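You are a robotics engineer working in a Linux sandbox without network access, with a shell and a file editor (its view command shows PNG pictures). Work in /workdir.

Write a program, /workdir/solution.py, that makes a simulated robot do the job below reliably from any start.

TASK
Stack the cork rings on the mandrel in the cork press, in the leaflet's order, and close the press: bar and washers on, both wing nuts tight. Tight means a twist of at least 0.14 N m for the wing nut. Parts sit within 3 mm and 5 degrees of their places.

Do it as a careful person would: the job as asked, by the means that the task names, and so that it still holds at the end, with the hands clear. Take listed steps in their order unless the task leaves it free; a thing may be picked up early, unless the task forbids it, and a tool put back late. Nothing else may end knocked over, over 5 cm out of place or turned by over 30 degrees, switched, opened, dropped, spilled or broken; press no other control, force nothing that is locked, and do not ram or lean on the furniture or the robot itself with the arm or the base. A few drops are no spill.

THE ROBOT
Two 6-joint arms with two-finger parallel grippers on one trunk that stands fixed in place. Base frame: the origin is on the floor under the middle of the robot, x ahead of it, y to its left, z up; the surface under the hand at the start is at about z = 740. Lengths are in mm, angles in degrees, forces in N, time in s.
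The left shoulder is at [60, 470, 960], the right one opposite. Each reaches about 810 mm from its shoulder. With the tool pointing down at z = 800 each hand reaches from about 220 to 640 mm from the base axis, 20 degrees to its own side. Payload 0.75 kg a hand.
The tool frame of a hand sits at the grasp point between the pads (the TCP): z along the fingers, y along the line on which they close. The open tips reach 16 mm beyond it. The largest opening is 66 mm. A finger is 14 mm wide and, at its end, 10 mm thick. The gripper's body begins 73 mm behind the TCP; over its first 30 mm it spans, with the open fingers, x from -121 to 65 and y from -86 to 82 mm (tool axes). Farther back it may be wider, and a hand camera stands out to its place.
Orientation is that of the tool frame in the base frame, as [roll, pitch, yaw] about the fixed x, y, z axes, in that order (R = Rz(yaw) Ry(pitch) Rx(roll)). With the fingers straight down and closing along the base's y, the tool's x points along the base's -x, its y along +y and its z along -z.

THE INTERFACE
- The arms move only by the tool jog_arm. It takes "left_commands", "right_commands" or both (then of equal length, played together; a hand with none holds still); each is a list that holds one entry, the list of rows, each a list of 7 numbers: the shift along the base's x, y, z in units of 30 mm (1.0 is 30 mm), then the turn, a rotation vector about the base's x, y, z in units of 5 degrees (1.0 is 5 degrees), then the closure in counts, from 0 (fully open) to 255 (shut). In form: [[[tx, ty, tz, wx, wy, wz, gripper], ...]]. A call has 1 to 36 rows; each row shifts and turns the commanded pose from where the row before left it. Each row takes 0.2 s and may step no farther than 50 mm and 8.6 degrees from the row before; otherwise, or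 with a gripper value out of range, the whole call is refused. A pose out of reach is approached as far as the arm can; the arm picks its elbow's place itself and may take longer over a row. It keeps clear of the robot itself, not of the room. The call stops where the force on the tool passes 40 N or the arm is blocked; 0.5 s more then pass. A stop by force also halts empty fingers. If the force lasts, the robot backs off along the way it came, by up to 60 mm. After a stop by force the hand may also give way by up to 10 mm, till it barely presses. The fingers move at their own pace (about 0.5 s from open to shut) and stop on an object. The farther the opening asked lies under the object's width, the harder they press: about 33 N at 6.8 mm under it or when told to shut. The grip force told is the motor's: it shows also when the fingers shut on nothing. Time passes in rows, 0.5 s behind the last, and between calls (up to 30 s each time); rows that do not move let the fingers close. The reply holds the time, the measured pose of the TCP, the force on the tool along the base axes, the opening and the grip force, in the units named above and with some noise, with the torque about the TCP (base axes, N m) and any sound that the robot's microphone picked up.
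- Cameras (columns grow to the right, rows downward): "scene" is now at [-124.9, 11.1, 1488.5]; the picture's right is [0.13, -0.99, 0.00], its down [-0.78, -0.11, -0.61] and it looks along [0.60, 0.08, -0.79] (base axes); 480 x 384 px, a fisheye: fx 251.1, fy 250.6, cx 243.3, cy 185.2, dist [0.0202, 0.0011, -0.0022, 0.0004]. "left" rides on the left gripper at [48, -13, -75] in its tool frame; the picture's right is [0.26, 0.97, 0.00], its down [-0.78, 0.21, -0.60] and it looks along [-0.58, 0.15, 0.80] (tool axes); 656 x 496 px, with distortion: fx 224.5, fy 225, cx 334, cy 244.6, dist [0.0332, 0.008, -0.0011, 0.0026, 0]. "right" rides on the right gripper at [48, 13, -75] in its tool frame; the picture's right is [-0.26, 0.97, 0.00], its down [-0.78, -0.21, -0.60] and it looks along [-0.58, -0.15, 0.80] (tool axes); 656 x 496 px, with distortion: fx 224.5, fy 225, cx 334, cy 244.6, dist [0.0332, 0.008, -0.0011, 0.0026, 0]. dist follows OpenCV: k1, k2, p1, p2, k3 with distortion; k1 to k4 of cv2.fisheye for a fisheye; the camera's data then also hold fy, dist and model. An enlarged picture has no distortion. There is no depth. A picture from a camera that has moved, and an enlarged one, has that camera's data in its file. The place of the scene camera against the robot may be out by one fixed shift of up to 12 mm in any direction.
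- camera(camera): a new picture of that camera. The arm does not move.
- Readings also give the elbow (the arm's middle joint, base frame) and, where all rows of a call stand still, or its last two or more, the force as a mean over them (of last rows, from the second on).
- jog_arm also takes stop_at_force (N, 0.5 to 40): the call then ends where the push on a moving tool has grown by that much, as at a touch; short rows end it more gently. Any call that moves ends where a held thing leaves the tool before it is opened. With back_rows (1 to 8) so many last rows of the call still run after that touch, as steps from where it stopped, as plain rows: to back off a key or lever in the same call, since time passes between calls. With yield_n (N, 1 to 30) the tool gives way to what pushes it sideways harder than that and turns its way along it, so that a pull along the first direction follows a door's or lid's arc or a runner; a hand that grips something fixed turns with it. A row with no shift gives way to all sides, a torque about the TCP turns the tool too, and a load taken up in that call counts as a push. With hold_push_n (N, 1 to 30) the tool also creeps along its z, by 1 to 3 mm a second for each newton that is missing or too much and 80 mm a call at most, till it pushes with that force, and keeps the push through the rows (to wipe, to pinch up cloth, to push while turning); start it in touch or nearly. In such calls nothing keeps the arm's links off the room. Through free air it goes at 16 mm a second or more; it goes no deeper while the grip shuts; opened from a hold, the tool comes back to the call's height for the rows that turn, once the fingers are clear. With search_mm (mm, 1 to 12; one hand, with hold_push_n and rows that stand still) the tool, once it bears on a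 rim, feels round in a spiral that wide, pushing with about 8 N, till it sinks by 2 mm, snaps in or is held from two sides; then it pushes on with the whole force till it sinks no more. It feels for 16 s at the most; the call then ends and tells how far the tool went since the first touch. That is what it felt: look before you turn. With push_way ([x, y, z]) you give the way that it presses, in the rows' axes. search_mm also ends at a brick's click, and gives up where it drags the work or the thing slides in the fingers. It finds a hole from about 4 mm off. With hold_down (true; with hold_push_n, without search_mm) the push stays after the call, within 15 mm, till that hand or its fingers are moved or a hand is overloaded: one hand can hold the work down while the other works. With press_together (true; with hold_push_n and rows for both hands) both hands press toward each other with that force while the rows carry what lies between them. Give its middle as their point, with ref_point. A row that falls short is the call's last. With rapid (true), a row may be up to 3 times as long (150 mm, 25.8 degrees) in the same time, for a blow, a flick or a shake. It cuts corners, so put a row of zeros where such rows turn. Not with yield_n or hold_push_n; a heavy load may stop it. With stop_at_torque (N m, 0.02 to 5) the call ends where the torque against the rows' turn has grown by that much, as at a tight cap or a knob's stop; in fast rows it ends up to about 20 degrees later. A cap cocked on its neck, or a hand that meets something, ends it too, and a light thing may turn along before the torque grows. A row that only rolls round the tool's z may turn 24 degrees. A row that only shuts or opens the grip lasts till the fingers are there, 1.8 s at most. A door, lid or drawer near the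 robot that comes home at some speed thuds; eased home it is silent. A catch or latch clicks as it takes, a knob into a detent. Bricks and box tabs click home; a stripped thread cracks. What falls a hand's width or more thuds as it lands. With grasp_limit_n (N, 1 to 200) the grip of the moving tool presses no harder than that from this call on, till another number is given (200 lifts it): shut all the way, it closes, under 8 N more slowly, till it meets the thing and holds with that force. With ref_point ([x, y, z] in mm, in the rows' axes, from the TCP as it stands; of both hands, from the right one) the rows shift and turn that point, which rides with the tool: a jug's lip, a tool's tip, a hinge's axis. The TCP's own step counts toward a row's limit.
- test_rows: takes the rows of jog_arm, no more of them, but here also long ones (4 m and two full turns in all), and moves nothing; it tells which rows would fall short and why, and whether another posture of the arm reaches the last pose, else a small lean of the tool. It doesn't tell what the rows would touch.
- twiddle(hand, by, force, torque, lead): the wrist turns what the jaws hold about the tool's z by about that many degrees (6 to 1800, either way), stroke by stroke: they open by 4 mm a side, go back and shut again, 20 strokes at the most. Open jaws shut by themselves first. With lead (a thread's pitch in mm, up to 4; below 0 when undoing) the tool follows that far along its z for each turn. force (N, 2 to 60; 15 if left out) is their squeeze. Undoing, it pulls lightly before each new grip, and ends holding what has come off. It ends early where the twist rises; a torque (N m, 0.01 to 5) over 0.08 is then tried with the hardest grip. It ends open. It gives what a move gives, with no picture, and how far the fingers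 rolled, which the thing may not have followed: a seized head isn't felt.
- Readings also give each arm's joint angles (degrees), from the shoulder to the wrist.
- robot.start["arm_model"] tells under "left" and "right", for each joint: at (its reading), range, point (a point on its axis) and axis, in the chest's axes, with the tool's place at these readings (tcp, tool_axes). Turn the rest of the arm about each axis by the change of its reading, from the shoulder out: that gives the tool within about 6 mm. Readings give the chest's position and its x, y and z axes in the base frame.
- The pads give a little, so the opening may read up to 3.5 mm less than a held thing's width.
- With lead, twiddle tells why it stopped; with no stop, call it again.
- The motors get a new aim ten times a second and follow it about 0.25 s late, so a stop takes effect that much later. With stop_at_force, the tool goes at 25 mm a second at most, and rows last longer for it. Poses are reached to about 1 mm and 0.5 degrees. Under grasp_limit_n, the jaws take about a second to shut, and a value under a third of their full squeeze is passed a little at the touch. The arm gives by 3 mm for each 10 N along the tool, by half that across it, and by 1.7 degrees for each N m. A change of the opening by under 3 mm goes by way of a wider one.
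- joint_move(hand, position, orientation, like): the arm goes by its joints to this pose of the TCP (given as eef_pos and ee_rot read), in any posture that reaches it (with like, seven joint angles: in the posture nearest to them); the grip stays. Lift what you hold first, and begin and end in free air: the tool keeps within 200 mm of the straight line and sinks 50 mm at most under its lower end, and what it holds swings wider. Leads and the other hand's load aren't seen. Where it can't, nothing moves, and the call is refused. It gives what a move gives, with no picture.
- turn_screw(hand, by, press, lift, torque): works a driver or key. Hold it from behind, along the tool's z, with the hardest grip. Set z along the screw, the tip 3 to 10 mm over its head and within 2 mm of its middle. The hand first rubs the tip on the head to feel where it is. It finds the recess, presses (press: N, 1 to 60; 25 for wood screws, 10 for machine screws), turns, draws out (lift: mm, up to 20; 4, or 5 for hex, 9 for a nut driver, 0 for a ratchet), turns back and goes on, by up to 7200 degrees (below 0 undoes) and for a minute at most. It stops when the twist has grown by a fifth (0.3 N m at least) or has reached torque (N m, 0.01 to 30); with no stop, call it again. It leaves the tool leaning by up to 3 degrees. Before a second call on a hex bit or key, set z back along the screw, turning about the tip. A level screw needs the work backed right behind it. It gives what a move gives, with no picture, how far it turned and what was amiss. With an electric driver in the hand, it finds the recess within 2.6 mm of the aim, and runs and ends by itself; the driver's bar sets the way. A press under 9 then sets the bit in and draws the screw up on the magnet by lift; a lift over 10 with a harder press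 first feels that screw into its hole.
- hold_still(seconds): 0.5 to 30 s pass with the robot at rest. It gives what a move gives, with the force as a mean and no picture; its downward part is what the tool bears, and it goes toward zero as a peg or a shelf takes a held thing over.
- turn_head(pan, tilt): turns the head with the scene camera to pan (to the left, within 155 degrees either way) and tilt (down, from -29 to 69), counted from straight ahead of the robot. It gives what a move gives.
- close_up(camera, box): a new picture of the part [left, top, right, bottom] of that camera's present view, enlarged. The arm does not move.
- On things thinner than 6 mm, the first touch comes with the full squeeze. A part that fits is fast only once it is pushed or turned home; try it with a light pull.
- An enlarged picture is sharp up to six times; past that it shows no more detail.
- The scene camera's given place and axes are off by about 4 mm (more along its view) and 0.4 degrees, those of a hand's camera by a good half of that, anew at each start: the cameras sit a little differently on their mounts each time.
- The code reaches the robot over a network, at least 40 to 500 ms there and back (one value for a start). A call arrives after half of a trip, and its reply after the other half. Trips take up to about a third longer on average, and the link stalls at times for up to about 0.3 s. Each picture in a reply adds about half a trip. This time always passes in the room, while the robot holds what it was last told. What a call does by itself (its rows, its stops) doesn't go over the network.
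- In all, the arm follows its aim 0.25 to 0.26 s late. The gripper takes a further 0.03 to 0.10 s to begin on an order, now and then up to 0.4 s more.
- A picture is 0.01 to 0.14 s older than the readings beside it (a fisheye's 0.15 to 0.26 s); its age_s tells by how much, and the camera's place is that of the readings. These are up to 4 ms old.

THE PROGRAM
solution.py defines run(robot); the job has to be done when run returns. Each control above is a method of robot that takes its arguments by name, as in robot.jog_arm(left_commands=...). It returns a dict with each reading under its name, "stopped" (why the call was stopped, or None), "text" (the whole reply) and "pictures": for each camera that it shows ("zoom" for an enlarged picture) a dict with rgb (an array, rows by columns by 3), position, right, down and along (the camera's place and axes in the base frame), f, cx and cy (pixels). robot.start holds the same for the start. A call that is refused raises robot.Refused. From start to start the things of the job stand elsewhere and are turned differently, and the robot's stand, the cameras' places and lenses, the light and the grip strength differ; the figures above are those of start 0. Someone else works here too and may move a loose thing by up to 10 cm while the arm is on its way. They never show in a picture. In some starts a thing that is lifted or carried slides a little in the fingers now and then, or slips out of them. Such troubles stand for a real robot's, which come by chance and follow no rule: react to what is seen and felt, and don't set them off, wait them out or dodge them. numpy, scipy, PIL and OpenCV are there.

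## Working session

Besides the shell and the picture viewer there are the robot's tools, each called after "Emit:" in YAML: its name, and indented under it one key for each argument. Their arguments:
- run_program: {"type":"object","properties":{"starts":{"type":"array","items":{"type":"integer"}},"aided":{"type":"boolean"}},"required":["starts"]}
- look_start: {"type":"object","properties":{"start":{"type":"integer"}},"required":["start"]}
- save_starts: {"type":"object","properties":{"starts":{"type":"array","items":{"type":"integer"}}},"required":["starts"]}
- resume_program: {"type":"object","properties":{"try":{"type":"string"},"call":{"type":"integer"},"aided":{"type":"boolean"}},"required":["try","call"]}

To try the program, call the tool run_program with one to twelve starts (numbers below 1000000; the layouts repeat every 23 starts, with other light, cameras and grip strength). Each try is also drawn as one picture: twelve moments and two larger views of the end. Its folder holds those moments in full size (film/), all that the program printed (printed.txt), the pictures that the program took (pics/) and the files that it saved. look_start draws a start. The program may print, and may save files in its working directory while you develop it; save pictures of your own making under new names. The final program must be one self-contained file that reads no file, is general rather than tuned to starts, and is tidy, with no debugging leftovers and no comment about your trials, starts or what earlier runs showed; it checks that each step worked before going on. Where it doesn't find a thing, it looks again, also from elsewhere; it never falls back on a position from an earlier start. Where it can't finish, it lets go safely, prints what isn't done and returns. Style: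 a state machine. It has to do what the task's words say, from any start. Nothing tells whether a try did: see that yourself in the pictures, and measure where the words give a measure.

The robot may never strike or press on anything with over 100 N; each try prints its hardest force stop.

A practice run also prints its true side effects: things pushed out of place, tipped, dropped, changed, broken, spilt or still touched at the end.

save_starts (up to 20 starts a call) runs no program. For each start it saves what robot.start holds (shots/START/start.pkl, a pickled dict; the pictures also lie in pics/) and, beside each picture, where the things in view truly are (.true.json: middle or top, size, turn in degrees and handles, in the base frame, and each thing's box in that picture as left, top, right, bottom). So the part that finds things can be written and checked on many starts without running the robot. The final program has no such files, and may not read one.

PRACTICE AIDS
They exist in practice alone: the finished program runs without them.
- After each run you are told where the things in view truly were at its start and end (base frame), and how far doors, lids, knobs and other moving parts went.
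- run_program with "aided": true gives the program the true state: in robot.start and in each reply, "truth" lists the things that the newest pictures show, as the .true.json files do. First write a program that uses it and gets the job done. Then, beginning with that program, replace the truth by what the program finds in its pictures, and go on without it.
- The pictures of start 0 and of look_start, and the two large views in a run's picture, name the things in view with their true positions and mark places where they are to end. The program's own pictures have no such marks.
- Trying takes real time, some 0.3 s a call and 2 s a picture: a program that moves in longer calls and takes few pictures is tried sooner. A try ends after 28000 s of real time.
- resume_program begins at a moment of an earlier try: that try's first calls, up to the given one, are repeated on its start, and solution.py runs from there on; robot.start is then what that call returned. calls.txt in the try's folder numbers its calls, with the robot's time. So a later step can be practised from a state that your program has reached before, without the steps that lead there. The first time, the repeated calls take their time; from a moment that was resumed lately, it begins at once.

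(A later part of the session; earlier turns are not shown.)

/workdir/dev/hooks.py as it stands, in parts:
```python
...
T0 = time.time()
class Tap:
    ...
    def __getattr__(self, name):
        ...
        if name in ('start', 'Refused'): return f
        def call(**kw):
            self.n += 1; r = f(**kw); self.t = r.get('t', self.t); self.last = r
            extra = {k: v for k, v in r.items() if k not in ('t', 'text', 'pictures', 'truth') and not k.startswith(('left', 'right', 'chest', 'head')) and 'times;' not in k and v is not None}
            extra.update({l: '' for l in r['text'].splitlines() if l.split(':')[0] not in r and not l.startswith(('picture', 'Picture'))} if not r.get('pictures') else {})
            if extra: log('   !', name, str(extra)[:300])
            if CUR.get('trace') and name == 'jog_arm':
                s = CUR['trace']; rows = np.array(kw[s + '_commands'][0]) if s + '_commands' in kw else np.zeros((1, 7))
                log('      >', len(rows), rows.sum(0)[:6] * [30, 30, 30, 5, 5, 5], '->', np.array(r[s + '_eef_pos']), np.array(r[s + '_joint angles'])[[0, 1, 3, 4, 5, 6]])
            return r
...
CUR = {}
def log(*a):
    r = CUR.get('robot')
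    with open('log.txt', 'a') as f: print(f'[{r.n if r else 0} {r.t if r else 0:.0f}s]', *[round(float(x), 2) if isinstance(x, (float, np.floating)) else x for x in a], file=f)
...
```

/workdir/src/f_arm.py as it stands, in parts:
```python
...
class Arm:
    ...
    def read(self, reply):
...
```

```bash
                                  if t.kind in FIXTURES[:3] or t.kind in RINGS and t.tilt < 4]
        view = arm.look()
        log('register', arm.pose[:3, 3])
        motion = arm.calibration.register(view, arm.q, landmarks, solids_of(bench.things))
        log('      ->', arm.pose[:3, 3], motion is not None)
        return view, motion

    def overview(self):
        """A survey from the scene camera, which is turned another way each time: (survey, fixtures)."""
        self.robot.turn_head(pan=(0, 0, 14, -14)[self.surveys % 4], tilt=48)
        self.surveys += 1
        survey = Survey(make_plan([View.of(self.robot.close_up(camera="scene", box=[u, v, u + 84, v + 84])["pictures"]["zoom"])
                                   for v in (105, 182) for u in range(36, 345, 77)]))
        return survey, survey.fixtures()

    def survey(self):
        for arm in self.arms:
            arm.swing_to(solve(arm.side, self.parking(arm)))
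        survey, fixtures = self.overview()
        require(fixtures and fixtures[0].kind == "press" and (len(fixtures) == len(FIXTURES) or self.surveys > 3),
                "the press or its boards weren't found", State.SURVEY)
        self.bench = Bench(survey.outline, fixtures, survey.parts(fixtures, ORDER))
        self.hints = survey.doubts
        log('loose', [(t.kind, *np.round(t.place).tolist(), round(t.tilt), round(float(t.score), 2)) for t in self.bench.loose], 'missing', self.bench.missing)
        return State.CALIBRATE

    def calibrate(self):
        x, y, _ = self.bench.press.place
        for arm in self.arms:
            sign, seen = SIDES[arm.side], 0
            for dx, dy, z, azimuth, tilt, roll in ((-170, 170, 1030, 0, 0, 0), (-120, 230, 1010, -55, 20, 10),
                                                   (-190, 60, 1010, 25, 15, -25), (-120, 200, 1000, -20, 40, 0)):
                place = [max(x + dx, 280), sign * np.clip(sign * y + dy, 0, 450), z]
                self.go(arm, frame(place, pointing(sign * azimuth, tilt) @ rot_z(sign * roll)))
                arm.mounted = arm.mounted or arm.find_fingers()
                seen += self.register()[1] is not None
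            require(arm.mounted and seen > 1, "a hand's camera recognises too little", State.CALIBRATE)
        return State.SWEEP if self.bench.missing else State.CHOOSE

    def search(self):
        bench = self.bench
        self.park(*self.arms)
        survey, fixtures = self.overview()
        require(fixtures and span(fixtures[0].place, bench.press.place) < 15, "the press wasn't seen again", State.SEARCH)
        shift = bench.press.place - fixtures[0].place
        survey.plan.pose = shifted(survey.plan.pose, shift)
        moved = {thing.kind: Thing(thing.kind, shifted(thing.pose, shift)) for thing in fixtures[1:3] if thing.score > 0.5}
        bench.fixtures = [moved[t.kind] if t.kind in moved and span(moved[t.kind].place, t.place) > 8 else t
                          for t in bench.fixtures]
        found = survey.parts(bench.fixtures + bench.placed, ORDER[len(bench.placed):])
        bench.update(found)
        self.hints += survey.doubts
        log('found', [(t.kind, *np.round(t.place).tolist(), round(t.tilt), round(float(t.score), 2)) for t in found], 'missing', bench.missing)
        shot(survey.plan, found, 'search')
        return State.SWEEP if bench.missing else State.CHOOSE

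    def sweep(self):
        bench, obstacles = self.bench, self.bench.obstacles()
        points = bench.likely_places(self.hints)
        while points and bench.missing:
            point = points.pop(0)
            if self.look_at(point, 170):
                self.register()
                view = self.arm.look([point], 130)
                found = Survey(make_plan([view]), bench.outline, bench.things).parts(bench.things, bench.missing)
                bench.loose += [part for part in found if not bench.disproved(part)]
                log('swept', point, [(t.kind, *np.round(t.place).tolist(), round(t.tilt), round(float(t.score), 2)) for t in found])
                shot(view, found, 'sweep')
                points = [point for point in points if not view.shows(point, 25, obstacles.solids)]
        self.hints = []
        require(bench.kind not in bench.missing or any(part.kind == bench.kind for part in bench.loose),
                f"the {bench.kind} wasn't found", State.SEARCH)
        return State.CHOOSE

    # Fetching -----------------------------------------------------------------------------------

    def choose(self):
        bench = self.bench
        if len(bench.placed) == len(ORDER):
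            self.rounds = [(0, 0), (1, 0), (0, 1), (1, 1), (0, 1), (1, 1)]
            return State.TIGHTEN
        if not any(part.kind == bench.kind for part in bench.loose):
            return State.SEARCH
        self.move, self.misses = bench.next_move(self.arms, self.arm), 0
        require(self.move, f"there is no way to take the {bench.kind}", State.SEARCH)
        log('MOVE', self.move.arm.side, self.move.part.kind, self.move.part.place, self.move.part.tilt, *((self.move.hold.tilt, self.move.hold.aside, self.move.hold.width, self.move.opening, self.move.skew, 'to', self.move.seat.pose[:3, 3]) if isinstance(self.move, Carry) else ('DRAG', self.move.shift)))
        return State.SIGHT

    def sight(self):
        bench, move = self.bench, self.move
        arm, expected = move.arm, move.part
        bench.failures[move.key] += 1
        self.park(*(other for other in self.arms if other is not arm))
        arm.grip(move.opening)
        self.go(arm, approach(expected.kind, move.tool(expected)))
        self.register()
        bench.forget(expected)
        self.part = part = sight(arm, expected, 12, solids_of(bench.things))
        if part.score < SURE:
            bench.phantoms.append(expected)
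            self.hints = [expected.place]
            raise Trouble(f"the {part.kind} isn't where it was seen", State.SEARCH)
        bench.loose.append(part)
        change = difference(part.pose, expected.pose)
        if np.linalg.norm(change[:3]) > 6 or np.linalg.norm(change[3:]) > 9:
            bench.failures[move.key] -= 0.7
            raise Trouble(f"the {part.kind} lies otherwise than it seemed")
        return State.GRASP if isinstance(move, Carry) else State.DRAG

    def drag(self):
        arm, bench, part, tool = self.arm, self.bench, self.part, self.move.tool(self.part)
        require(arm.settle(shifted(tool, 4 * UP), CORNER, 1.0, 2.0), "the fingers didn't get to the bore")
        arm.sink(np.r_[-12 * UP, 0, 0, 0], CORNER)
        log('hooked', apply(arm.pose, CORNER) - part.place, arm.bearing)
        shot(arm.look([part.place], 40), [part], 'hooked')
        arm.rub(shifted(arm.pose, self.move.shift))
        moved = bench.flat(part.kind, apply(arm.pose, CORNER))
        log('dragged', apply(arm.pose, CORNER) - part.place, arm.bearing)
        arm.glide(shifted(arm.pose, 35 * UP))
        bench.forget(part)
        self.find_again(moved)
        return State.CHOOSE

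    def find_again(self, expected):
        """Note where a part has come to lie."""
        part = sight(self.arm, expected, 15, solids_of(self.bench.things))
        self.hints = [expected.place]
        require(part.score > SURE, f"the {part.kind} has gone astray", State.SEARCH)
        self.bench.loose.append(rested(part, self.arm.lens.eye, solids_of(self.bench.fixtures)))

    def grasp(self):
        arm, bench, move, part = self.arm, self.bench, self.move, self.part
        arm.glide(approach(part.kind, move.tool(part), 0.2))
        bench.forget(part)
        closer = sight(arm, part, 3, solids_of(bench.things))
        part = closer if closer.score > SURE and angle_between(closer.pose[:3, 2], part.pose[:3, 2]) < 8 else part
        bench.loose.append(part)
        tool = move.tool(part)
        if move.grounded:
            arm.settle(shifted(tool, 2 * UP), PAD, 0.8, 2)
            arm.sink(np.r_[difference(tool @ frame(PAD), arm.pose @ frame(PAD))[:3] - 7 * UP, 0, 0, 0], PAD)
        else:
            arm.settle(tool, PAD, 1.2, 1.0)
        miss = difference(arm.pose @ frame(PAD), tool @ frame(PAD))
        log('at part', miss, arm.bearing)
        require(np.linalg.norm(miss[:3]) < 4.5 and not arm.stopped, f"the fingers didn't get round the {part.kind}")
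        pose = inverse(arm.pose) @ tool @ inverse(move.grip)
        pose[1, 3] = 0
        arm.grip(0)
        arm.load, arm.width = Thing(part.kind, pose), move.hold.width
        log('gripped', arm.opening, arm.squeeze)
        if arm.holding:
            arm.glide(shifted(arm.pose, (45 if part.kind == "mandrel" else 25) * UP), 6)
        if not arm.holding:
            arm.load = None
            arm.grip(move.opening)
            raise Trouble(f"the {part.kind} wasn't gripped")
        bench.forget(part)
        return State.HOVER if move.seat.depth else State.LAY

    def lay(self):
        arm, bench, move = self.arm, self.bench, self.move
        kind = arm.load.kind
        self.examine()
        grip = laid(kind, inverse(arm.load.pose))
        turn, spot = next(((turn, spot) for spot in [move.seat] * (not move.seat.depth) + bench.spots(kind, arm)
                           for turn in [plan_place(arm, move.hold, grip, spot, bench.obstacles())[1]]
                           if turn is not None), (None, None))
        require(spot, f"there is nowhere to lay the {kind}")
        tool = spot.at(0, turn) @ grip
        self.go(arm, shifted(tool, 30 * UP))
        self.register()
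        arm.glide(shifted(tool, 6 * UP))
        arm.sink(np.r_[tool[:3, 3] - arm.pose[:3, 3] - 5 * UP, 0, 0, 0], PAD)
        log('laid', difference(arm.pose, tool), arm.bearing)
        require(arm.holding, f"the {kind} slipped")
        self.let_go()
        arm.glide(approach(kind, arm.pose))
        bench.failures[move.key] -= 0.8 * (spot is move.seat)
        self.find_again(Thing(kind, spot.at(0, turn)))
        return State.CHOOSE

    def examine(self, *also):
        """Take a close-up of the held part, and of these points too, and learn from it how the part is held."""
        arm = self.arm
        view = arm.look([underside(arm.held), *also], EXTENT[arm.load.kind] + 4)
        inspect(arm, view)
        shot(view, [arm.held], 'held')
        return view

    def let_go(self):
        self.arm.load = None
        self.arm.grip(self.arm.width + (14 if self.arm.width > 5 else 25))

    # Fitting ------------------------------------------------------------------------------------

    def hover(self):
        arm, bench, seat = self.arm, self.bench, self.move.seat
        kind, grip = arm.load.kind, inverse(arm.load.pose)
        self.turn = plan_place(arm, self.move.hold, grip, seat, bench.obstacles())[1]
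        if self.turn is None:
            return State.LAY
        pose = seat.at(seat.depth + HOVER, self.turn) @ grip
        self.go(arm, pose @ frame([0, 35 * SIDES[arm.side] * (kind == "bar"), 0]))
        view, motion = self.register([bench.press])
        shot(view, [Thing("press", motion @ bench.press.pose)] if motion is not None else [], 'wide') if kind not in RINGS else 0
        self.seat = seat if motion is None else seat.moved(motion)
        self.mouth = underside(Thing(kind, self.seat.at(seat.depth)))
        if kind == "bar":
            inspect(arm, view)
            shot(view, [arm.held], 'held')
        else:
            self.mouth = find_mouth(self.examine(self.mouth), kind, self.mouth)
        require(arm.holding, f"the {kind} slipped")
        require(angle_between(inverse(arm.load.pose)[:3, 2], grip[:3, 2]) < 10, f"the {kind} has turned in the fingers")
        return State.INSERT

    def insert(self):
        arm, kind, seat = self.arm, self.arm.load.kind, self.seat
        entered = enter(arm, self.mouth, seat.at(0, self.turn)[:3, :3], ENTRY[kind])
        if kind == "nut":
            require(arm.holding and start_thread(arm), "the nut didn't take the thread", State.CHECK)
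            return State.RELEASE
        if arm.holding and not entered:
            learn_from_touch(arm, self.mouth) if kind == "mandrel" else self.examine(self.mouth)
        require(entered, f"the {kind} didn't go on", State.CHECK)
        grip = inverse(arm.load.pose)
        height = descent(arm.side, self.move.hold, grip, self.move.seat, self.turn, self.bench.obstacles())[1] or 0
        arm.glide(seat.at(height, self.turn) @ grip, 8, touch=True)
        log('down', height, arm.held.place - seat.pose[:3, 3], arm.bearing)
        for _ in range(3):
            offset = arm.held.place - seat.at(height)[:3, 3]
            if offset[2] > 1.5 and height == 0 and arm.bearing < 7 or np.hypot(*offset[:2]) > 1.2 and kind in RINGS:
                arm.sink(np.r_[-offset - 2 * UP * (height == 0), 0, 0, 0], underside(arm.load))
                log('home', arm.held.place - seat.pose[:3, 3], arm.bearing)
        return State.RELEASE

    def release(self):
        arm, kind = self.arm, self.bench.kind
        arm.relax()
        self.let_go()
        if kind in RINGS and arm.pose[2, 3] < self.mouth[2]:
            arm.glide(shifted(arm.pose, 45 * unit(arm.pose[:3, 2] * [-1, -1, 0]) + 20 * UP), 12)
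        else:
            arm.glide(backed(arm.pose, 70 if kind == "mandrel" else 35), 12)
        return State.CHECK

    def check(self):
        arm, bench, kind, seat = self.arm, self.bench, self.bench.kind, self.move.seat
        part = Thing(kind, self.seat.at(seat.depth * (kind == "nut"), self.turn))
        if kind == "nut":
            found = sight_nut(arm, part)
        else:
            view = arm.look([underside(part) + seat.depth * (kind == "mandrel") * UP], EXTENT[kind] + 15)
            found = best_match(view, kind, [part.pose], 5, [2, 2, 2, 2, 2, 3], solids_of(bench.fixtures + bench.placed))[1]
            shot(view, [found], 'after')
        log('PLACED', kind, len(bench.placed) + 1, found.score, difference(found.pose, part.pose))
        self.hints = [seat.pose[:3, 3]]
        require(found.score > 0.3, f"the {kind} isn't in its place", State.SEARCH)
        bench.placed.append(Thing(kind, seat.at(seat.depth * (kind == "nut"), self.turn)))
        bench.failures.clear()
        self.troubles = 0
        return State.CHOOSE

    # Closing ------------------------------------------------------------------------------------

    def tighten(self):
        bench, (which, last) = self.bench, self.rounds[0]
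        nut = bench.placed[which - 2]
        _, (arm, axes) = cheapest([(cost, (arm, axes)) for arm in self.arms
                                   for cost, axes in [plan_fork(arm, nut, bench.obstacles())]] + [(99, (None, None))])
        require(arm, "no hand can turn the nut")
        arm.grip(46)
        self.go(arm, shifted(fork_pose(nut, axes), 35 * UP))
        arm.anchor()
        self.register([bench.press])
        while True:
            nut = sight_nut(arm, nut)
            require(nut.score > 0.3, "the nut isn't on its stud")
            roll = wrap(heading(axes.T @ nut.pose[:3, 0]) + 10, 180) - 10 - 0
            roll = wrap(roll + 0, 180)
            arm.roll(wrap(roll - 5, 180) + 5 - wrap(heading(axes.T @ arm.pose[:3, 0])))
            pose = fork_pose(nut, axes, heading(axes.T @ arm.pose[:3, 0]))
            if np.linalg.norm(difference(pose @ frame(TIP * UP), arm.pose @ frame(TIP * UP))[:3]) > 1.5:
                arm.settle(pose, TIP * UP, 0.8, 1.2)
                arm.relax()
            arm.grip(20)
            log('fork', arm.opening, arm.q, apply(arm.pose, TIP * UP) - nut.place)
            start, twist = arm.q[5], 0
            if self.turned[which] < 1100:
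                require(arm.roll(115 - arm.q[5], stop_at_torque=0.15), "the nut jams")
            while arm.q[5] < 112 and twist < (0.35 if last else 0.1):
                arm.roll(2 if twist > 0.05 or last else 6, 3)
                twist = (wrap(solve(arm.side, arm.aim) - arm.q)[5] - 0.6) * 0.084
                log('  twist', arm.q[5], twist, arm.torque @ arm.pose[:3, 2], arm.opening, apply(arm.pose, TIP * UP) - nut.place)
            self.turned[which] += max(arm.q[5] - start - 20, 0)
            if twist >= (0.35 if last else 0.1) or self.turned[which] > 2600:
                break
            arm.grip(46)
            arm.roll(-85 - arm.q[5])
        arm.roll(-12, 4)
        arm.grip(46)
        sight_nut(arm, nut)
        bench.placed[which - 2] = Thing("nut", frame([*bench.placed[which - 2].place[:2], nut.place[2]]))
        arm.glide(shifted(arm.pose, 35 * UP))
        self.rounds.pop(0)
        log('TURNED', self.turned)
        return State.TIGHTEN if self.rounds else State.VERIFY

    def verify(self):
        self.done = True
        return State.FINISH

    # Troubles -----------------------------------------------------------------------------------

    def recover(self):
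        arm, trouble = self.arm, self.trouble
        if arm.pose[2, 3] < 990:
            arm.glide(shifted(arm.pose, 25 * UP), 6)
        if arm.holding:
            self.misses += 1
            return State.HOVER if self.move.seat.depth and self.misses < 5 else State.LAY
        if arm.load:
            self.hints = [arm.held.place]
            self.let_go()
            return State.CHECK if trouble.then is State.CHECK else State.SEARCH
        return trouble.then

    def finish(self):
        self.park(*self.arms)
        return State.END


EOF
python3 - <<'EOF'
p='/workdir/src/g_plan.py'; s=open(p).read()
a=s.index('@dataclass(frozen=True, eq=False)\nclass Grasp:'); b=s.index('def backed(')
s=s[:a]+'''@dataclass(frozen=True, eq=False)
class Seat:
    """Where a part is to be put, and how far above that it meets its rod or hole, if any."""
    pose: np.ndarray
    depth: float = 0
    turns: tuple = ALL_ROUND

    def at(self, height, turn=0):
        return self.pose @ frame(height * UP, rot_z(turn))

    def moved(self, motion):
        return Seat(motion @ self.pose, self.depth, self.turns)


@dataclass(frozen=True, eq=False)
class Carry:
    """Taking a part to its seat in the press or, failing that, to a handier spot on the table."""
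    arm: Arm
    part: Thing
    hold: Hold
    grip: np.ndarray   # the tool's pose in the part's frame, as it is held
    skew: float        # by how much the shutting fingers turn the part
    opening: float
    grounded: bool     # whether the fingertips have to touch what the part lies on
    seat: Seat = None

    @property
    def key(self):
        return self.arm.side, self.hold

    def tool(self, part):
        return part.pose @ frame(axes=rot_z(self.skew)) @ self.grip


@dataclass(frozen=True, eq=False)
class Drag:
    """Drawing a part along the table by a corner of the shut fingertips, set in its bore."""
    arm: Arm
    part: Thing
    axes: np.ndarray
    shift: np.ndarray = None
    key, opening = "drag", 0

    def tool(self, part):
        return frame(apply(part.pose, HEIGHT[part.kind] / 2 * UP) - self.axes @ CORNER, self.axes)


'''+s[b:]
s=s.replace('Grasp(arm, part, hold, hold.grip','Carry(arm, part, hold, hold.grip')
s=s.replace('carries[option] = Carry(grasp, seat)','carries[option] = grasp and replace(grasp, seat=seat)').replace('Carry(grasp, spot)','replace(grasp, seat=spot)')
s=s.replace('''        self.failures = Counter()   # of each (side, hold), for the part whose turn it is
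''','''        self.failures = Counter()   # of each kind of move, since the last part was fitted
        self.phantoms = []          # parts that weren't there when the hand came for them
''')
s=s.replace('''    def obstacles(self, but=None):''','''    def disproved(self, part):
        return sum(t.kind == part.kind and span(t.place, part.place) < 6 for t in self.phantoms) > (part.score > 0.7)

    def update(self, found):
        """Take in a new survey; of the parts that it doesn't show, keep as many as are lacking."""
        old, self.loose = self.loose, [part for part in found if not self.disproved(part)]
        for part in old:
            if part.kind in self.missing and all(span(part.place, thing.place) > 15 for thing in self.loose):
                self.loose.append(part)

    def flat(self, kind, point):
        """A part lying flat under that point."""
        return rested(Thing(kind, frame([*point[:2], TABLE + 12])), np.r_[point[:2], 2000], solids_of(self.fixtures))

    def likely_places(self, hints):
        """Where to look for missing parts: at the hints, in the scene camera's blind spots, then all round."""
        board = next((thing for thing in self.fixtures if thing.kind == "parts board"), self.press)
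        stand = apply(board.pose, STAND)
        first = [*hints[:1], *apply(self.press.pose, [[55, -50, 0], [55, 50, 0]]), stand + 35 * unit(stand * [1, 1, 0]),
                 *hints[1:4]]
        middle = (board.place + first[0]) / 2
        return ([np.r_[point[:2], TABLE + 4] for point in first]
                + sorted((point + 4 * UP for point in self.grid(45, 10)
                          if min(span(point, shoulder(side)) for side in SIDES) < 740), key=lambda p: span(p, middle)))

    def obstacles(self, but=None):''')
s=s.replace('''rested(Thing(part.kind, frame(part.place + drag.shift)), part.place + drag.shift + UP, obstacles.solids)''','''self.flat(part.kind, part.place + drag.shift)''')
s=s.replace('self.failures["drag"]','self.failures[Drag.key]')
open(p,'w').write(s)
p='/workdir/src/a_geometry.py'; s=open(p).read()
s=s.replace('from dataclasses import dataclass','from dataclasses import dataclass, replace')
open(p,'w').write(s)
p='/workdir/src/f_arm.py'; s=open(p).read()
s=s.replace('''        self.slack, self.closure = np.zeros(6), 0
''','''        self.slack, self.closure = np.zeros(6), 0
        self.mounted = False               # whether the camera's place on the hand is known
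''')
open(p,'w').write(s)
p='/workdir/src/c_view.py'; s=open(p).read()
s=s.replace('''    @staticmethod
    def sample(''','''    def shows(self, point, radius, solids):
        """Whether the picture holds the table round that point, with nothing standing in front of it."""
        around = point + circle(radius, 0 * UP, 8)[:, 0]
        return (self.margin(self.project(around)).min() > 0 and np.linalg.norm(point - self.eye) < 380
                and not any(solid.hides(self.eye, around).any() for solid in self.blinds)
                and not any(solid.hides(self.eye, point[None])[0] and solid.gap(Solid([point], FAR_PLANE)) > 0
                            for solid in solids))

    @staticmethod
    def sample(''').replace('''solid.hides(self.eye, point[None])[0] and solid.gap(Solid([point], FAR_PLANE)) > 0
                            for solid in solids))''','''solid.hides(self.eye, point[None])[0] and not solid.holds(point) for solid in solids))''')
open(p,'w').write(s)
p='/workdir/src/a_geometry.py'; s=open(p).read()
s=s.replace('''    def hides(self''','''    def holds(self, point):
        return (self.planes[:, :3] @ point + self.planes[:, 3]).max() < 0

    def hides(self''')
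open(p,'w').write(s)
p='/workdir/src/d_survey.py'; s=open(p).read()
a=s.index('        for thing in known:\n            if thing.kind.endswith("board"):'); b=s.index('    def in_front(')
s=s[:a]+'''        point = self.point(cell, TABLE + 6)
        return TABLE + 8 * any(thing.kind.endswith("board") and thing.solids[0].holds(point) for thing in known)

'''+s[b:]
s=s.replace('''        return [rested(thing, self.plan.eye, solids_of(known)) for thing in chosen]''','''        return [rested(thing, self.plan.eye, solids_of(known)) for thing in chosen]''')
s=s.replace('''            if room and thing.score > least and all(span(thing.place, t.place) > 18 for t in chosen):''','''            free = all(own.gap(s) > -3 for s in solids_of(t for t in known if t.kind in HEIGHT) for own in thing.solids)
            if room and free and thing.score > least and all(span(thing.place, t.place) > 18 for t in chosen):''')
open(p,'w').write(s)
p='/workdir/dev/hooks.py'; s=open(p).read()
s=s.replace('''def save(job, tag):
''','''def save(job, tag):
    if not isinstance(tag, str):
        if tag.name not in ('CHOOSE', 'TIGHTEN', 'SWEEP', 'FINISH'): return
        tag = tag.name
''').replace("    log('== checkpoint', tag)\n","")
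s=s.replace("for a in job.arms.values():","for a in job.arms:").replace("        if not hasattr(a, 'aim'): a.aim = forward(a.side, a.q + a.slack)\n","")
s=s.replace('''            if isinstance(o, type) and''','''            if isinstance(o, Trouble): return 'None'
            if isinstance(o, type) and''').replace("return c if k == 'robot' else","return c if k == 'robot' else None if k == 'None' else")
open(p,'w').write(s)
EOF
cat > dev/x5.py <<'EOF'
def run(robot):
    robot = CUR['robot'] = Tap(robot); job = Job(robot)
    try: job.run()
    except Exception: log(traceback.format_exc()); print('CRASH')
    log('END', len(job.bench.placed), 'real', time.time() - T0, 'cpu', time.process_time(), 'mem', resource.getrusage(resource.RUSAGE_SELF).ru_maxrss)
EOF
sed -i 's/g,seat=m.grasp,m.seat/g,seat=m,m.seat/' dev/h5.py
dev/mk.sh dev/hooks.py dev/x5.py; python3 -m pyflakes solution.py 2>/dev/null | head; cd dev; export OMP_NUM_THREADS=1 OPENBLAS_NUM_THREADS=1; python3 -c "
import cProfile,pstats,h5
cProfile.run('print(h5.one(3))','/tmp/prof'); pstats.Stats('/tmp/prof').sort_stats('cumtime').print_stats(28)" | cut -c1-150 | grep -v '^$'
```

```text
2443 /workdir/solution.py
3 [418. -30.]  ma:r43 re:DRAGl[ 5. 30.](4.0) ba:r12 wa:r10 wa:r20 nu:r0 nu:r10(3.3)>R nu:l20 111s
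Mon Dec 21 11:01:20 2026    /tmp/prof
         32607326 function calls (32262133 primitive calls) in 112.613 seconds
   Ordered by: cumulative time
   List reduced from 290 to 28 due to restriction <28>
   ncalls  tottime  percall  cumtime  percall filename:lineno(function)
        1    0.000    0.000  113.156  113.156 {built-in method builtins.exec}
        1    0.000    0.000  113.156  113.156 <string>:1(<module>)
        1    0.001    0.001  113.156  113.156 /workdir/dev/h5.py:12(one)
       20    0.002    0.000  113.139    5.657 /workdir/src/g_plan.py:401(next_move)
      727    0.136    0.000  109.426    0.151 /workdir/src/g_plan.py:126(best_posture)
 2684/493    0.164    0.000  107.511    0.218 /workdir/src/g_plan.py:116(cheapest)
     8459    0.129    0.000  104.017    0.012 /workdir/src/g_plan.py:128(rest)
      303    0.060    0.000   51.938    0.171 /workdir/src/g_plan.py:183(plan_place)
       20    0.010    0.000   51.887    2.594 /workdir/src/g_plan.py:336(servings)
    24270    0.559    0.000   47.351    0.002 /workdir/src/f_arm.py:54(body_room)
746876/524176    0.933    0.000   44.666    0.000 {built-in method builtins.min}
     3060    0.019    0.000   42.863    0.014 /workdir/src/g_plan.py:186(<lambda>)
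     3060    0.634    0.000   42.844    0.014 /workdir/src/g_plan.py:168(descent)
      473    0.087    0.000   39.755    0.084 /workdir/src/g_plan.py:138(plan_pick)
        1    0.008    0.008   33.615   33.615 /workdir/src/g_plan.py:377(drag)
   178616    7.812    0.000   32.286    0.000 /workdir/src/f_arm.py:43(gap)
     3017    0.202    0.000   29.557    0.010 /workdir/src/g_plan.py:150(extra)
   181590    4.283    0.000   27.412    0.000 /workdir/src/a_geometry.py:114(at)
785229/664955    0.974    0.000   24.694    0.000 {built-in method builtins.max}
       26    0.001    0.000   23.685    0.911 /workdir/src/g_plan.py:348(direct)
      307    0.017    0.000   23.676    0.077 /workdir/src/g_plan.py:352(extra)
    27794    0.187    0.000   23.513    0.001 /workdir/src/f_arm.py:51(finger_room)
    11541    0.241    0.000   22.964    0.002 /workdir/src/e_kinematics.py:87(joints)
        2    0.073    0.037   19.482    9.741 /workdir/src/g_plan.py:203(plan_hook)
   461693    2.034    0.000   19.318    0.000 /workdir/src/f_arm.py:49(<genexpr>)
   283130    0.550    0.000   17.287    0.000 /workdir/src/a_geometry.py:118(gap)
    91043    4.781    0.000   17.222    0.000 /workdir/src/e_kinematics.py:25(solve)
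   849390    8.462    0.000   15.995    0.000 /workdir/src/a_geometry.py:120(<genexpr>)
```

Emit:
run_program:
  starts: [1,10,3,2]

```text
start 1: the program ran to its end; ended at 1252 s after 654 calls; force stops 6, the hardest at 50 N; side effects: press washer on the floor; picture: runs/028_start1/film.png
truly, at the start (base frame, mm): burl cork ring middle [591.0, 445.0, 746.0], turned -141.0 degrees; burl cork ring middle [327.0, 75.0, 746.0], turned 105.0 degrees; trim cork ring middle [318.0, 133.0, 743.0], turned -108.0 degrees; plain cork ring middle [270.0, 236.0, 746.0], turned -123.0 degrees; plain cork ring middle [461.0, 520.0, 746.0], turned 109.0 degrees; plain cork ring middle [340.0, 275.0, 757.0], turned -125.0 degrees; trim cork ring middle [514.0, 100.0, 743.0], turned 40.0 degrees; plain cork ring middle [424.0, 126.0, 750.0], turned -13.0 degrees; plain cork ring middle [552.0, 176.0, 746.0], turned 104.0 degrees; plain cork ring middle [319.0, 469.0, 746.0], turned -150.0 degrees; trim cork ring middle [569.0, 304.0, 743.0], turned -55.0 degrees; burl cork ring middle [474.0, 390.0, 758.0], turned 86.0 degrees; steel mandrel middle [460.0, -324.0, 836.0], turned 97.0 degrees; press bar middle [504.0, -145.0, 752.0], turned 47.0 degrees; wide washer middle [385.0, -373.0, 746.0], turned -90.0 degrees; wide washer middle [333.0, -96.0, 741.0], turned 90.0 degrees
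truly, at the end (base frame, mm): burl cork ring middle [425.0, 20.0, 789.0], turned -78.0 degrees; burl cork ring middle [425.0, 20.0, 776.0], turned 82.0 degrees; trim cork ring middle [425.0, 20.0, 886.0], turned -40.0 degrees; plain cork ring middle [425.0, 20.0, 833.0], turned 26.0 degrees; plain cork ring middle [425.0, 20.0, 820.0], turned 20.0 degrees; plain cork ring middle [425.0, 20.0, 877.0], turned -4.0 degrees; trim cork ring middle [425.0, 20.0, 842.0], turned 126.0 degrees; plain cork ring middle [425.0, 20.0, 864.0], turned 4.0 degrees; plain cork ring middle [425.0, 20.0, 808.0], turned 110.0 degrees; plain cork ring middle [425.0, 20.0, 852.0], turned -106.0 degrees; trim cork ring middle [425.0, 20.0, 798.0], turned -70.0 degrees; burl cork ring middle [425.0, 20.0, 896.0], turned -54.0 degrees; steel mandrel middle [425.0, 20.0, 832.0], turned -29.0 degrees; press bar middle [424.0, 20.0, 909.0], turned 90.0 degrees; wide washer middle [90.0, -469.0, 12.0], turned -14.0 degrees; wide washer middle [425.0, -38.0, 917.0], turned 92.0 degrees
Not done: washer, nut, nut, tightening the wing nuts (the press wasn't seen again).

start 10: the program ran to its end; ended at 9125 s after 6431 calls; force stops 5, the hardest at 40 N; side effects: none; picture: runs/028_start10/film.png
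truly, at the start (base frame, mm): burl cork ring middle [611.0, 255.0, 746.0], turned -120.0 degrees; burl cork ring middle [568.0, 340.0, 746.0], turned 71.0 degrees; trim cork ring middle [531.0, 8.0, 743.0], turned 139.0 degrees; plain cork ring middle [460.0, 169.0, 754.0], turned -18.0 degrees; plain cork ring middle [567.0, 124.0, 746.0], turned -63.0 degrees; plain cork ring middle [509.0, 419.0, 746.0], turned -83.0 degrees; trim cork ring middle [320.0, 235.0, 749.0], turned 42.0 degrees; plain cork ring middle [285.0, 306.0, 746.0], turned -18.0 degrees; plain cork ring middle [471.0, 333.0, 758.0], turned -28.0 degrees; plain cork ring middle [342.0, -98.0, 746.0], turned -95.0 degrees; trim cork ring middle [302.0, 65.0, 743.0], turned 139.0 degrees; burl cork ring middle [327.0, -13.0, 746.0], turned -159.0 degrees; steel mandrel middle [496.0, -358.0, 836.0], turned 90.0 degrees; press bar middle [498.0, -183.0, 756.0], turned -142.0 degrees; wide washer middle [290.0, -151.0, 741.0], turned -63.0 degrees; wing nut middle [279.0, -201.0, 749.0], turned 146.0 degrees
truly, at the end (base frame, mm): burl cork ring middle [425.0, -30.0, 789.0], turned -147.0 degrees; burl cork ring middle [425.0, -30.0, 896.0], turned -28.0 degrees; trim cork ring middle [425.0, -30.0, 887.0], turned 141.0 degrees; plain cork ring middle [425.0, -30.0, 833.0], turned -76.0 degrees; plain cork ring middle [425.0, -30.0, 820.0], turned -97.0 degrees; plain cork ring middle [425.0, -30.0, 852.0], turned -57.0 degrees; trim cork ring middle [425.0, -30.0, 842.0], turned 164.0 degrees; plain cork ring middle [425.0, -30.0, 877.0], turned -149.0 degrees; plain cork ring middle [425.0, -30.0, 864.0], turned 61.0 degrees; plain cork ring middle [425.0, -30.0, 808.0], turned -67.0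 degrees; trim cork ring middle [425.0, -30.0, 798.0], turned 33.0 degrees; burl cork ring middle [425.0, -30.0, 776.0], turned -153.0 degrees; press bar middle [425.0, -31.0, 909.0], turned -91.0 degrees; wide washer middle [426.0, 28.0, 917.0], turned -122.0 degrees; wing nut middle [425.0, 28.0, 935.0], turned 40.0 degrees; hardware board middle [430.0, -288.0, 758.0], turned -90.0 degrees
The press is stacked and closed.

start 3: the program ran to its end; ended at 613 s after 365 calls; force stops 0; side effects: none; picture: runs/028_start3/film.png
truly, at the start (base frame, mm): burl cork ring middle [270.0, 284.0, 746.0], turned 37.0 degrees; burl cork ring middle [327.0, 403.0, 746.0], turned 67.0 degrees; trim cork ring middle [394.0, 183.0, 751.0], turned 144.0 degrees; plain cork ring middle [460.0, 155.0, 754.0], turned 91.0 degrees; plain cork ring middle [550.0, 66.0, 746.0], turned -17.0 degrees; plain cork ring middle [327.0, 41.0, 746.0], turned -174.0 degrees; trim cork ring middle [533.0, 127.0, 748.0], turned -138.0 degrees; plain cork ring middle [623.0, 373.0, 746.0], turned -112.0 degrees; plain cork ring middle [269.0, 60.0, 746.0], turned -109.0 degrees; plain cork ring middle [594.0, 247.0, 746.0], turned 85.0 degrees; trim cork ring middle [472.0, 42.0, 746.0], turned -105.0 degrees; burl cork ring middle [274.0, 220.0, 746.0], turned 112.0 degrees; steel mandrel middle [512.0, -360.0, 836.0], turned 93.0 degrees; press bar middle [523.0, -463.0, 747.0], turned -28.0 degrees; wide washer middle [288.0, -60.0, 741.0], turned 60.0 degrees; wide washer middle [423.0, -417.0, 741.0], turned 20.0 degrees
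truly, at the end (base frame, mm): plain cork ring middle [327.0, 41.0, 746.0], turned -174.0 degrees; plain cork ring middle [623.0, 373.0, 746.0], turned -112.0 degrees; plain cork ring middle [269.0, 60.0, 746.0], turned -109.0 degrees; plain cork ring middle [594.0, 247.0, 746.0], turned 85.0 degrees; burl cork ring middle [274.0, 220.0, 746.0], turned 112.0 degrees; press bar middle [523.0, -463.0, 747.0], turned -28.0 degrees
Not done: burl, burl, red, plain, plain, plain, green, plain, plain, plain, red, burl, bar, washer, washer, nut, nut, tightening the wing nuts (the press wasn't seen again).

start 2: the program ran to its end; ended at 948 s after 402 calls; force stops 0; side effects: none; picture: runs/028_start2/film.png
truly, at the start (base frame, mm): burl cork ring middle [477.0, 408.0, 754.0], turned -107.0 degrees; burl cork ring middle [463.0, 485.0, 746.0], turned 22.0 degrees; trim cork ring middle [625.0, 294.0, 743.0], turned -129.0 degrees; plain cork ring middle [356.0, 138.0, 746.0], turned -16.0 degrees; plain cork ring middle [339.0, 55.0, 746.0], turned 179.0 degrees; plain cork ring middle [402.0, 242.0, 758.0], turned 161.0 degrees; trim cork ring middle [621.0, 140.0, 743.0], turned 16.0 degrees; plain cork ring middle [367.0, 305.0, 751.0], turned -4.0 degrees; plain cork ring middle [411.0, -68.0, 746.0], turned 48.0 degrees; plain cork ring middle [576.0, 70.0, 746.0], turned -133.0 degrees; trim cork ring middle [488.0, 135.0, 746.0], turned -29.0 degrees; burl cork ring middle [448.0, 182.0, 754.0], turned 168.0 degrees; steel mandrel middle [537.0, -306.0, 836.0], turned 91.0 degrees; press bar middle [420.0, -238.0, 760.0], turned -110.0 degrees; wide washer middle [607.0, -257.0, 741.0], turned 155.0 degrees; wide washer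 middle [401.0, 27.0, 741.0], turned 37.0 degrees
truly, at the end (base frame, mm): burl cork ring middle [463.0, -2.0, 776.0], turned 0.0 degrees; burl cork ring middle [476.0, 21.0, 788.0], turned -63.0 degrees; trim cork ring middle [625.0, 294.0, 743.0], turned -129.0 degrees; plain cork ring middle [356.0, 138.0, 746.0], turned -16.0 degrees; plain cork ring middle [339.0, 55.0, 746.0], turned 179.0 degrees; plain cork ring middle [402.0, 242.0, 758.0], turned 161.0 degrees; trim cork ring middle [621.0, 140.0, 743.0], turned 16.0 degrees; plain cork ring middle [367.0, 305.0, 751.0], turned -4.0 degrees; plain cork ring middle [411.0, -68.0, 746.0], turned 48.0 degrees; plain cork ring middle [576.0, 70.0, 746.0], turned -133.0 degrees; trim cork ring middle [488.0, 135.0, 746.0], turned -29.0 degrees; burl cork ring middle [476.0, 21.0, 801.0], turned -86.0 degrees; steel mandrel middle [477.0, 22.0, 832.0], turned 151.0 degrees; press bar middle [419.0, -238.0, 760.0], turned -110.0 degrees; wide washer middle [607.0, -257.0, 741.0], turned 155.0 degrees; wide washer middle [401.0, 27.0, 741.0], turned 37.0 degrees
Not done: burl, red, plain, plain, plain, green, plain, plain, plain, red, burl, bar, washer, washer, nut, nut, tightening the wing nuts (there is no way to take the burl).
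```

```bash
cd /workdir; cat > dev/lg.sh <<'EOF'
#!/bin/bash
# usage: lg.sh runprefix  -> brief
for d in /workdir/runs/$1*; do echo "== $d"; grep -E "TROUBLE|Traceback|Error|END |TURNED| ! " $d/log.txt | cut -c1-${2:-170} | head -${3:-14}; done
EOF
chmod +x dev/lg.sh; dev/lg.sh 028
```

```text
== /workdir/runs/028_start1
[20 46s]    ! camera {'taken': ''}
[22 54s]    ! camera {'taken': ''}
[25 63s]    ! camera {'taken': ''}
[28 70s]    ! camera {'taken': ''}
[37 86s]    ! camera {'taken': ''}
[40 95s]    ! camera {'taken': ''}
[43 105s]    ! camera {'taken': ''}
[46 112s]    ! camera {'taken': ''}
[50 128s]    ! camera {'taken': ''}
[61 155s]    ! camera {'taken': ''}
[78 186s]    ! camera {'taken': ''}
[88 203s]    ! camera {'taken': ''}
[106 245s]    ! camera {'taken': ''}
[117 268s]    ! camera {'taken': ''}
== /workdir/runs/028_start10
[20 44s]    ! camera {'taken': ''}
[22 50s]    ! camera {'taken': ''}
[25 60s]    ! camera {'taken': ''}
[28 67s]    ! camera {'taken': ''}
[37 81s]    ! camera {'taken': ''}
[39 88s]    ! camera {'taken': ''}
[42 98s]    ! camera {'taken': ''}
[45 104s]    ! camera {'taken': ''}
[50 118s]    ! camera {'taken': ''}
[61 144s]    ! camera {'taken': ''}
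[76 168s]    ! camera {'taken': ''}
[85 186s]    ! camera {'taken': ''}
[103 224s]    ! camera {'taken': ''}
[115 243s]    ! camera {'taken': ''}
== /workdir/runs/028_start2
[20 47s]    ! camera {'taken': ''}
[22 54s]    ! camera {'taken': ''}
[25 63s]    ! camera {'taken': ''}
[28 70s]    ! camera {'taken': ''}
[37 84s]    ! camera {'taken': ''}
[39 90s]    ! camera {'taken': ''}
[42 100s]    ! camera {'taken': ''}
[45 106s]    ! camera {'taken': ''}
[48 114s]    ! camera {'taken': ''}
[57 130s]    ! camera {'taken': ''}
[76 168s]    ! camera {'taken': ''}
[86 188s]    ! camera {'taken': ''}
[94 198s] TROUBLE the burl didn't go on
[98 206s]    ! camera {'taken': ''}
== /workdir/runs/028_start3
[20 42s]    ! camera {'taken': ''}
[22 50s]    ! camera {'taken': ''}
[25 60s]    ! camera {'taken': ''}
[28 67s]    ! camera {'taken': ''}
[37 81s]    ! camera {'taken': ''}
[39 88s]    ! camera {'taken': ''}
[42 98s]    ! camera {'taken': ''}
[45 104s]    ! camera {'taken': ''}
[49 114s]    ! camera {'taken': ''}
[60 134s]    ! camera {'taken': ''}
[78 169s]    ! camera {'taken': ''}
[89 180s] TROUBLE the fingers didn't get round the burl
[94 193s]    ! camera {'taken': ''}
[105 204s] TROUBLE the fingers didn't get round the burl
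```

```bash
cd /workdir; sed -i "s/and 'times;' not in k and/and 'times;' not in k and k != 'taken' and/" dev/hooks.py; sed -i 's/grep -E "TROUBLE|Traceback|Error|END |TURNED| ! " $d\/log.txt/grep -E "TROUBLE|Traceback|Error|END |TURNED| ! " $d\/log.txt | grep -v "taken.: ..}"/' dev/lg.sh
python3 - <<'EOF'
p='/workdir/dev/hooks.py'; s=open(p).read()
s=s.replace("        def call(**kw):\n","        def call(**kw):\n            if time.time() - T0 > CUR.get('limit', 2700): raise SystemError('time limit')\n")
open(p,'w').write(s)
EOF
dev/lg.sh 028 200 22
```

```text
== /workdir/runs/028_start1
[123 277s] TROUBLE the burl didn't go on
[336 706s]    ! jog_arm {'stopped': 'stopped in row 7 (left hand): the force on the tool passed its limit at 40 N (the readings are from after the stop); the commanded pose is now the measured one', '
[338 710s]    ! jog_arm {'stops so far': '1, the hardest at 40 N'}
[339 712s]    ! jog_arm {'stops so far': '1, the hardest at 40 N'}
[340 717s]    ! jog_arm {'stops so far': '1, the hardest at 40 N'}
[341 719s]    ! jog_arm {'stops so far': '1, the hardest at 40 N'}
[344 722s]    ! jog_arm {'stops so far': '1, the hardest at 40 N'}
[346 724s]    ! jog_arm {'stops so far': '1, the hardest at 40 N'}
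[347 726s]    ! jog_arm {'stops so far': '1, the hardest at 40 N'}
[348 728s]    ! jog_arm {'stops so far': '1, the hardest at 40 N'}
[349 736s]    ! jog_arm {'stops so far': '1, the hardest at 40 N'}
[350 738s]    ! jog_arm {'stops so far': '1, the hardest at 40 N'}
[353 741s]    ! jog_arm {'stops so far': '1, the hardest at 40 N'}
[354 743s]    ! jog_arm {'stops so far': '1, the hardest at 40 N'}
[355 744s]    ! jog_arm {'stops so far': '1, the hardest at 40 N'}
[356 746s]    ! jog_arm {'stops so far': '1, the hardest at 40 N'}
[357 748s]    ! jog_arm {'stops so far': '1, the hardest at 40 N'}
[358 751s]    ! jog_arm {'stops so far': '1, the hardest at 40 N'}
[359 752s]    ! jog_arm {'stops so far': '1, the hardest at 40 N'}
[360 754s]    ! jog_arm {'stops so far': '1, the hardest at 40 N'}
[361 756s]    ! jog_arm {'stops so far': '1, the hardest at 40 N'}
[362 757s]    ! jog_arm {'stops so far': '1, the hardest at 40 N'}
== /workdir/runs/028_start10
[184 361s] TROUBLE the plain didn't go on
[222 431s] TROUBLE the plain didn't go on
[235 450s]    ! jog_arm {'stopped': 'stopped in row 6 (left hand): the force on the tool passed its limit at 40 N (the readings are from after the stop); the commanded pose is now the measured one', '
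[237 456s]    ! jog_arm {'stops so far': '1, the hardest at 40 N'}
[238 458s]    ! jog_arm {'stops so far': '1, the hardest at 40 N'}
[239 463s]    ! jog_arm {'stops so far': '1, the hardest at 40 N'}
[240 465s]    ! jog_arm {'stops so far': '1, the hardest at 40 N'}
[241 467s]    ! jog_arm {'stops so far': '1, the hardest at 40 N'}
[244 469s]    ! jog_arm {'stops so far': '1, the hardest at 40 N'}
[246 471s]    ! jog_arm {'stops so far': '1, the hardest at 40 N'}
[247 472s]    ! jog_arm {'stops so far': '1, the hardest at 40 N'}
[248 474s]    ! jog_arm {'stops so far': '1, the hardest at 40 N'}
[249 476s]    ! jog_arm {'stops so far': '1, the hardest at 40 N'}
[250 479s]    ! jog_arm {'stops so far': '1, the hardest at 40 N'}
[251 484s]    ! jog_arm {'stops so far': '1, the hardest at 40 N'}
[252 485s]    ! jog_arm {'stops so far': '1, the hardest at 40 N'}
[255 487s]    ! jog_arm {'stops so far': '1, the hardest at 40 N'}
[256 489s]    ! jog_arm {'stops so far': '1, the hardest at 40 N'}
[257 490s]    ! jog_arm {'stops so far': '1, the hardest at 40 N'}
[258 492s]    ! jog_arm {'stops so far': '1, the hardest at 40 N'}
[259 494s]    ! jog_arm {'stops so far': '1, the hardest at 40 N'}
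[260 495s]    ! jog_arm {'stops so far': '1, the hardest at 40 N'}
== /workdir/runs/028_start2
[94 198s] TROUBLE the burl didn't go on
[106 216s] TROUBLE the burl didn't go on
[122 242s] TROUBLE the burl isn't in its place
[183 376s] TROUBLE the burl isn't in its place
[220 460s] TROUBLE the burl didn't go on
[244 508s] TROUBLE the burl isn't where it was seen
[259 527s] TROUBLE there is no way to take the burl
[270 560s] TROUBLE there is no way to take the burl
[281 592s] TROUBLE there is no way to take the burl
[292 624s] TROUBLE there is no way to take the burl
[303 656s] TROUBLE there is no way to take the burl
[314 689s] TROUBLE there is no way to take the burl
[325 721s] TROUBLE there is no way to take the burl
[336 753s] TROUBLE there is no way to take the burl
[347 785s] TROUBLE there is no way to take the burl
[358 818s] TROUBLE there is no way to take the burl
[369 850s] TROUBLE there is no way to take the burl
[380 882s] TROUBLE there is no way to take the burl
[391 915s] TROUBLE there is no way to take the burl
[402 947s] TROUBLE there is no way to take the burl
[402 947s] END 2 real 1798.22 cpu 876.25 mem 353168
== /workdir/runs/028_start3
[89 180s] TROUBLE the fingers didn't get round the burl
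[105 204s] TROUBLE the fingers didn't get round the burl
[111 218s] TROUBLE the burl isn't where it was seen
[161 342s] TROUBLE the fingers didn't get round the burl
[183 378s] TROUBLE the fingers didn't get round the burl
[206 414s] TROUBLE the fingers didn't get round the burl
[209 431s]    ! jog_arm {'the right forearm leant on something, up to 7 N': ''}
[210 432s]    ! jog_arm {'the right forearm leant on something, up to 5 N': ''}
[211 439s]    ! jog_arm {'the right forearm leant on something, up to 8 N': ''}
[216 448s]    ! jog_arm {'the left forearm leant on something, up to 4 N': ''}
[217 449s]    ! jog_arm {'the left forearm leant on something, up to 9 N': ''}
[218 450s]    ! jog_arm {'the left forearm leant on something, up to 9 N': ''}
[219 451s]    ! jog_arm {'the left forearm leant on something, up to 9 N': ''}
[220 452s]    ! jog_arm {'the left forearm leant on something, up to 9 N': ''}
[221 452s]    ! jog_arm {'the left forearm leant on something, up to 9 N': ''}
[222 454s]    ! jog_arm {'the left forearm leant on something, up to 10 N': ''}
[223 455s]    ! jog_arm {'the left forearm leant on something, up to 9 N': ''}
[225 455s] TROUBLE the burl isn't where it was seen
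[226 456s]    ! jog_arm {'the left forearm leant on something, up to 9 N': ''}
[227 457s]    ! jog_arm {'the left forearm leant on something, up to 9 N': ''}
[228 458s]    ! jog_arm {'the left forearm leant on something, up to 9 N': ''}
[229 459s]    ! jog_arm {'the left forearm leant on something, up to 13 N': ''}
```

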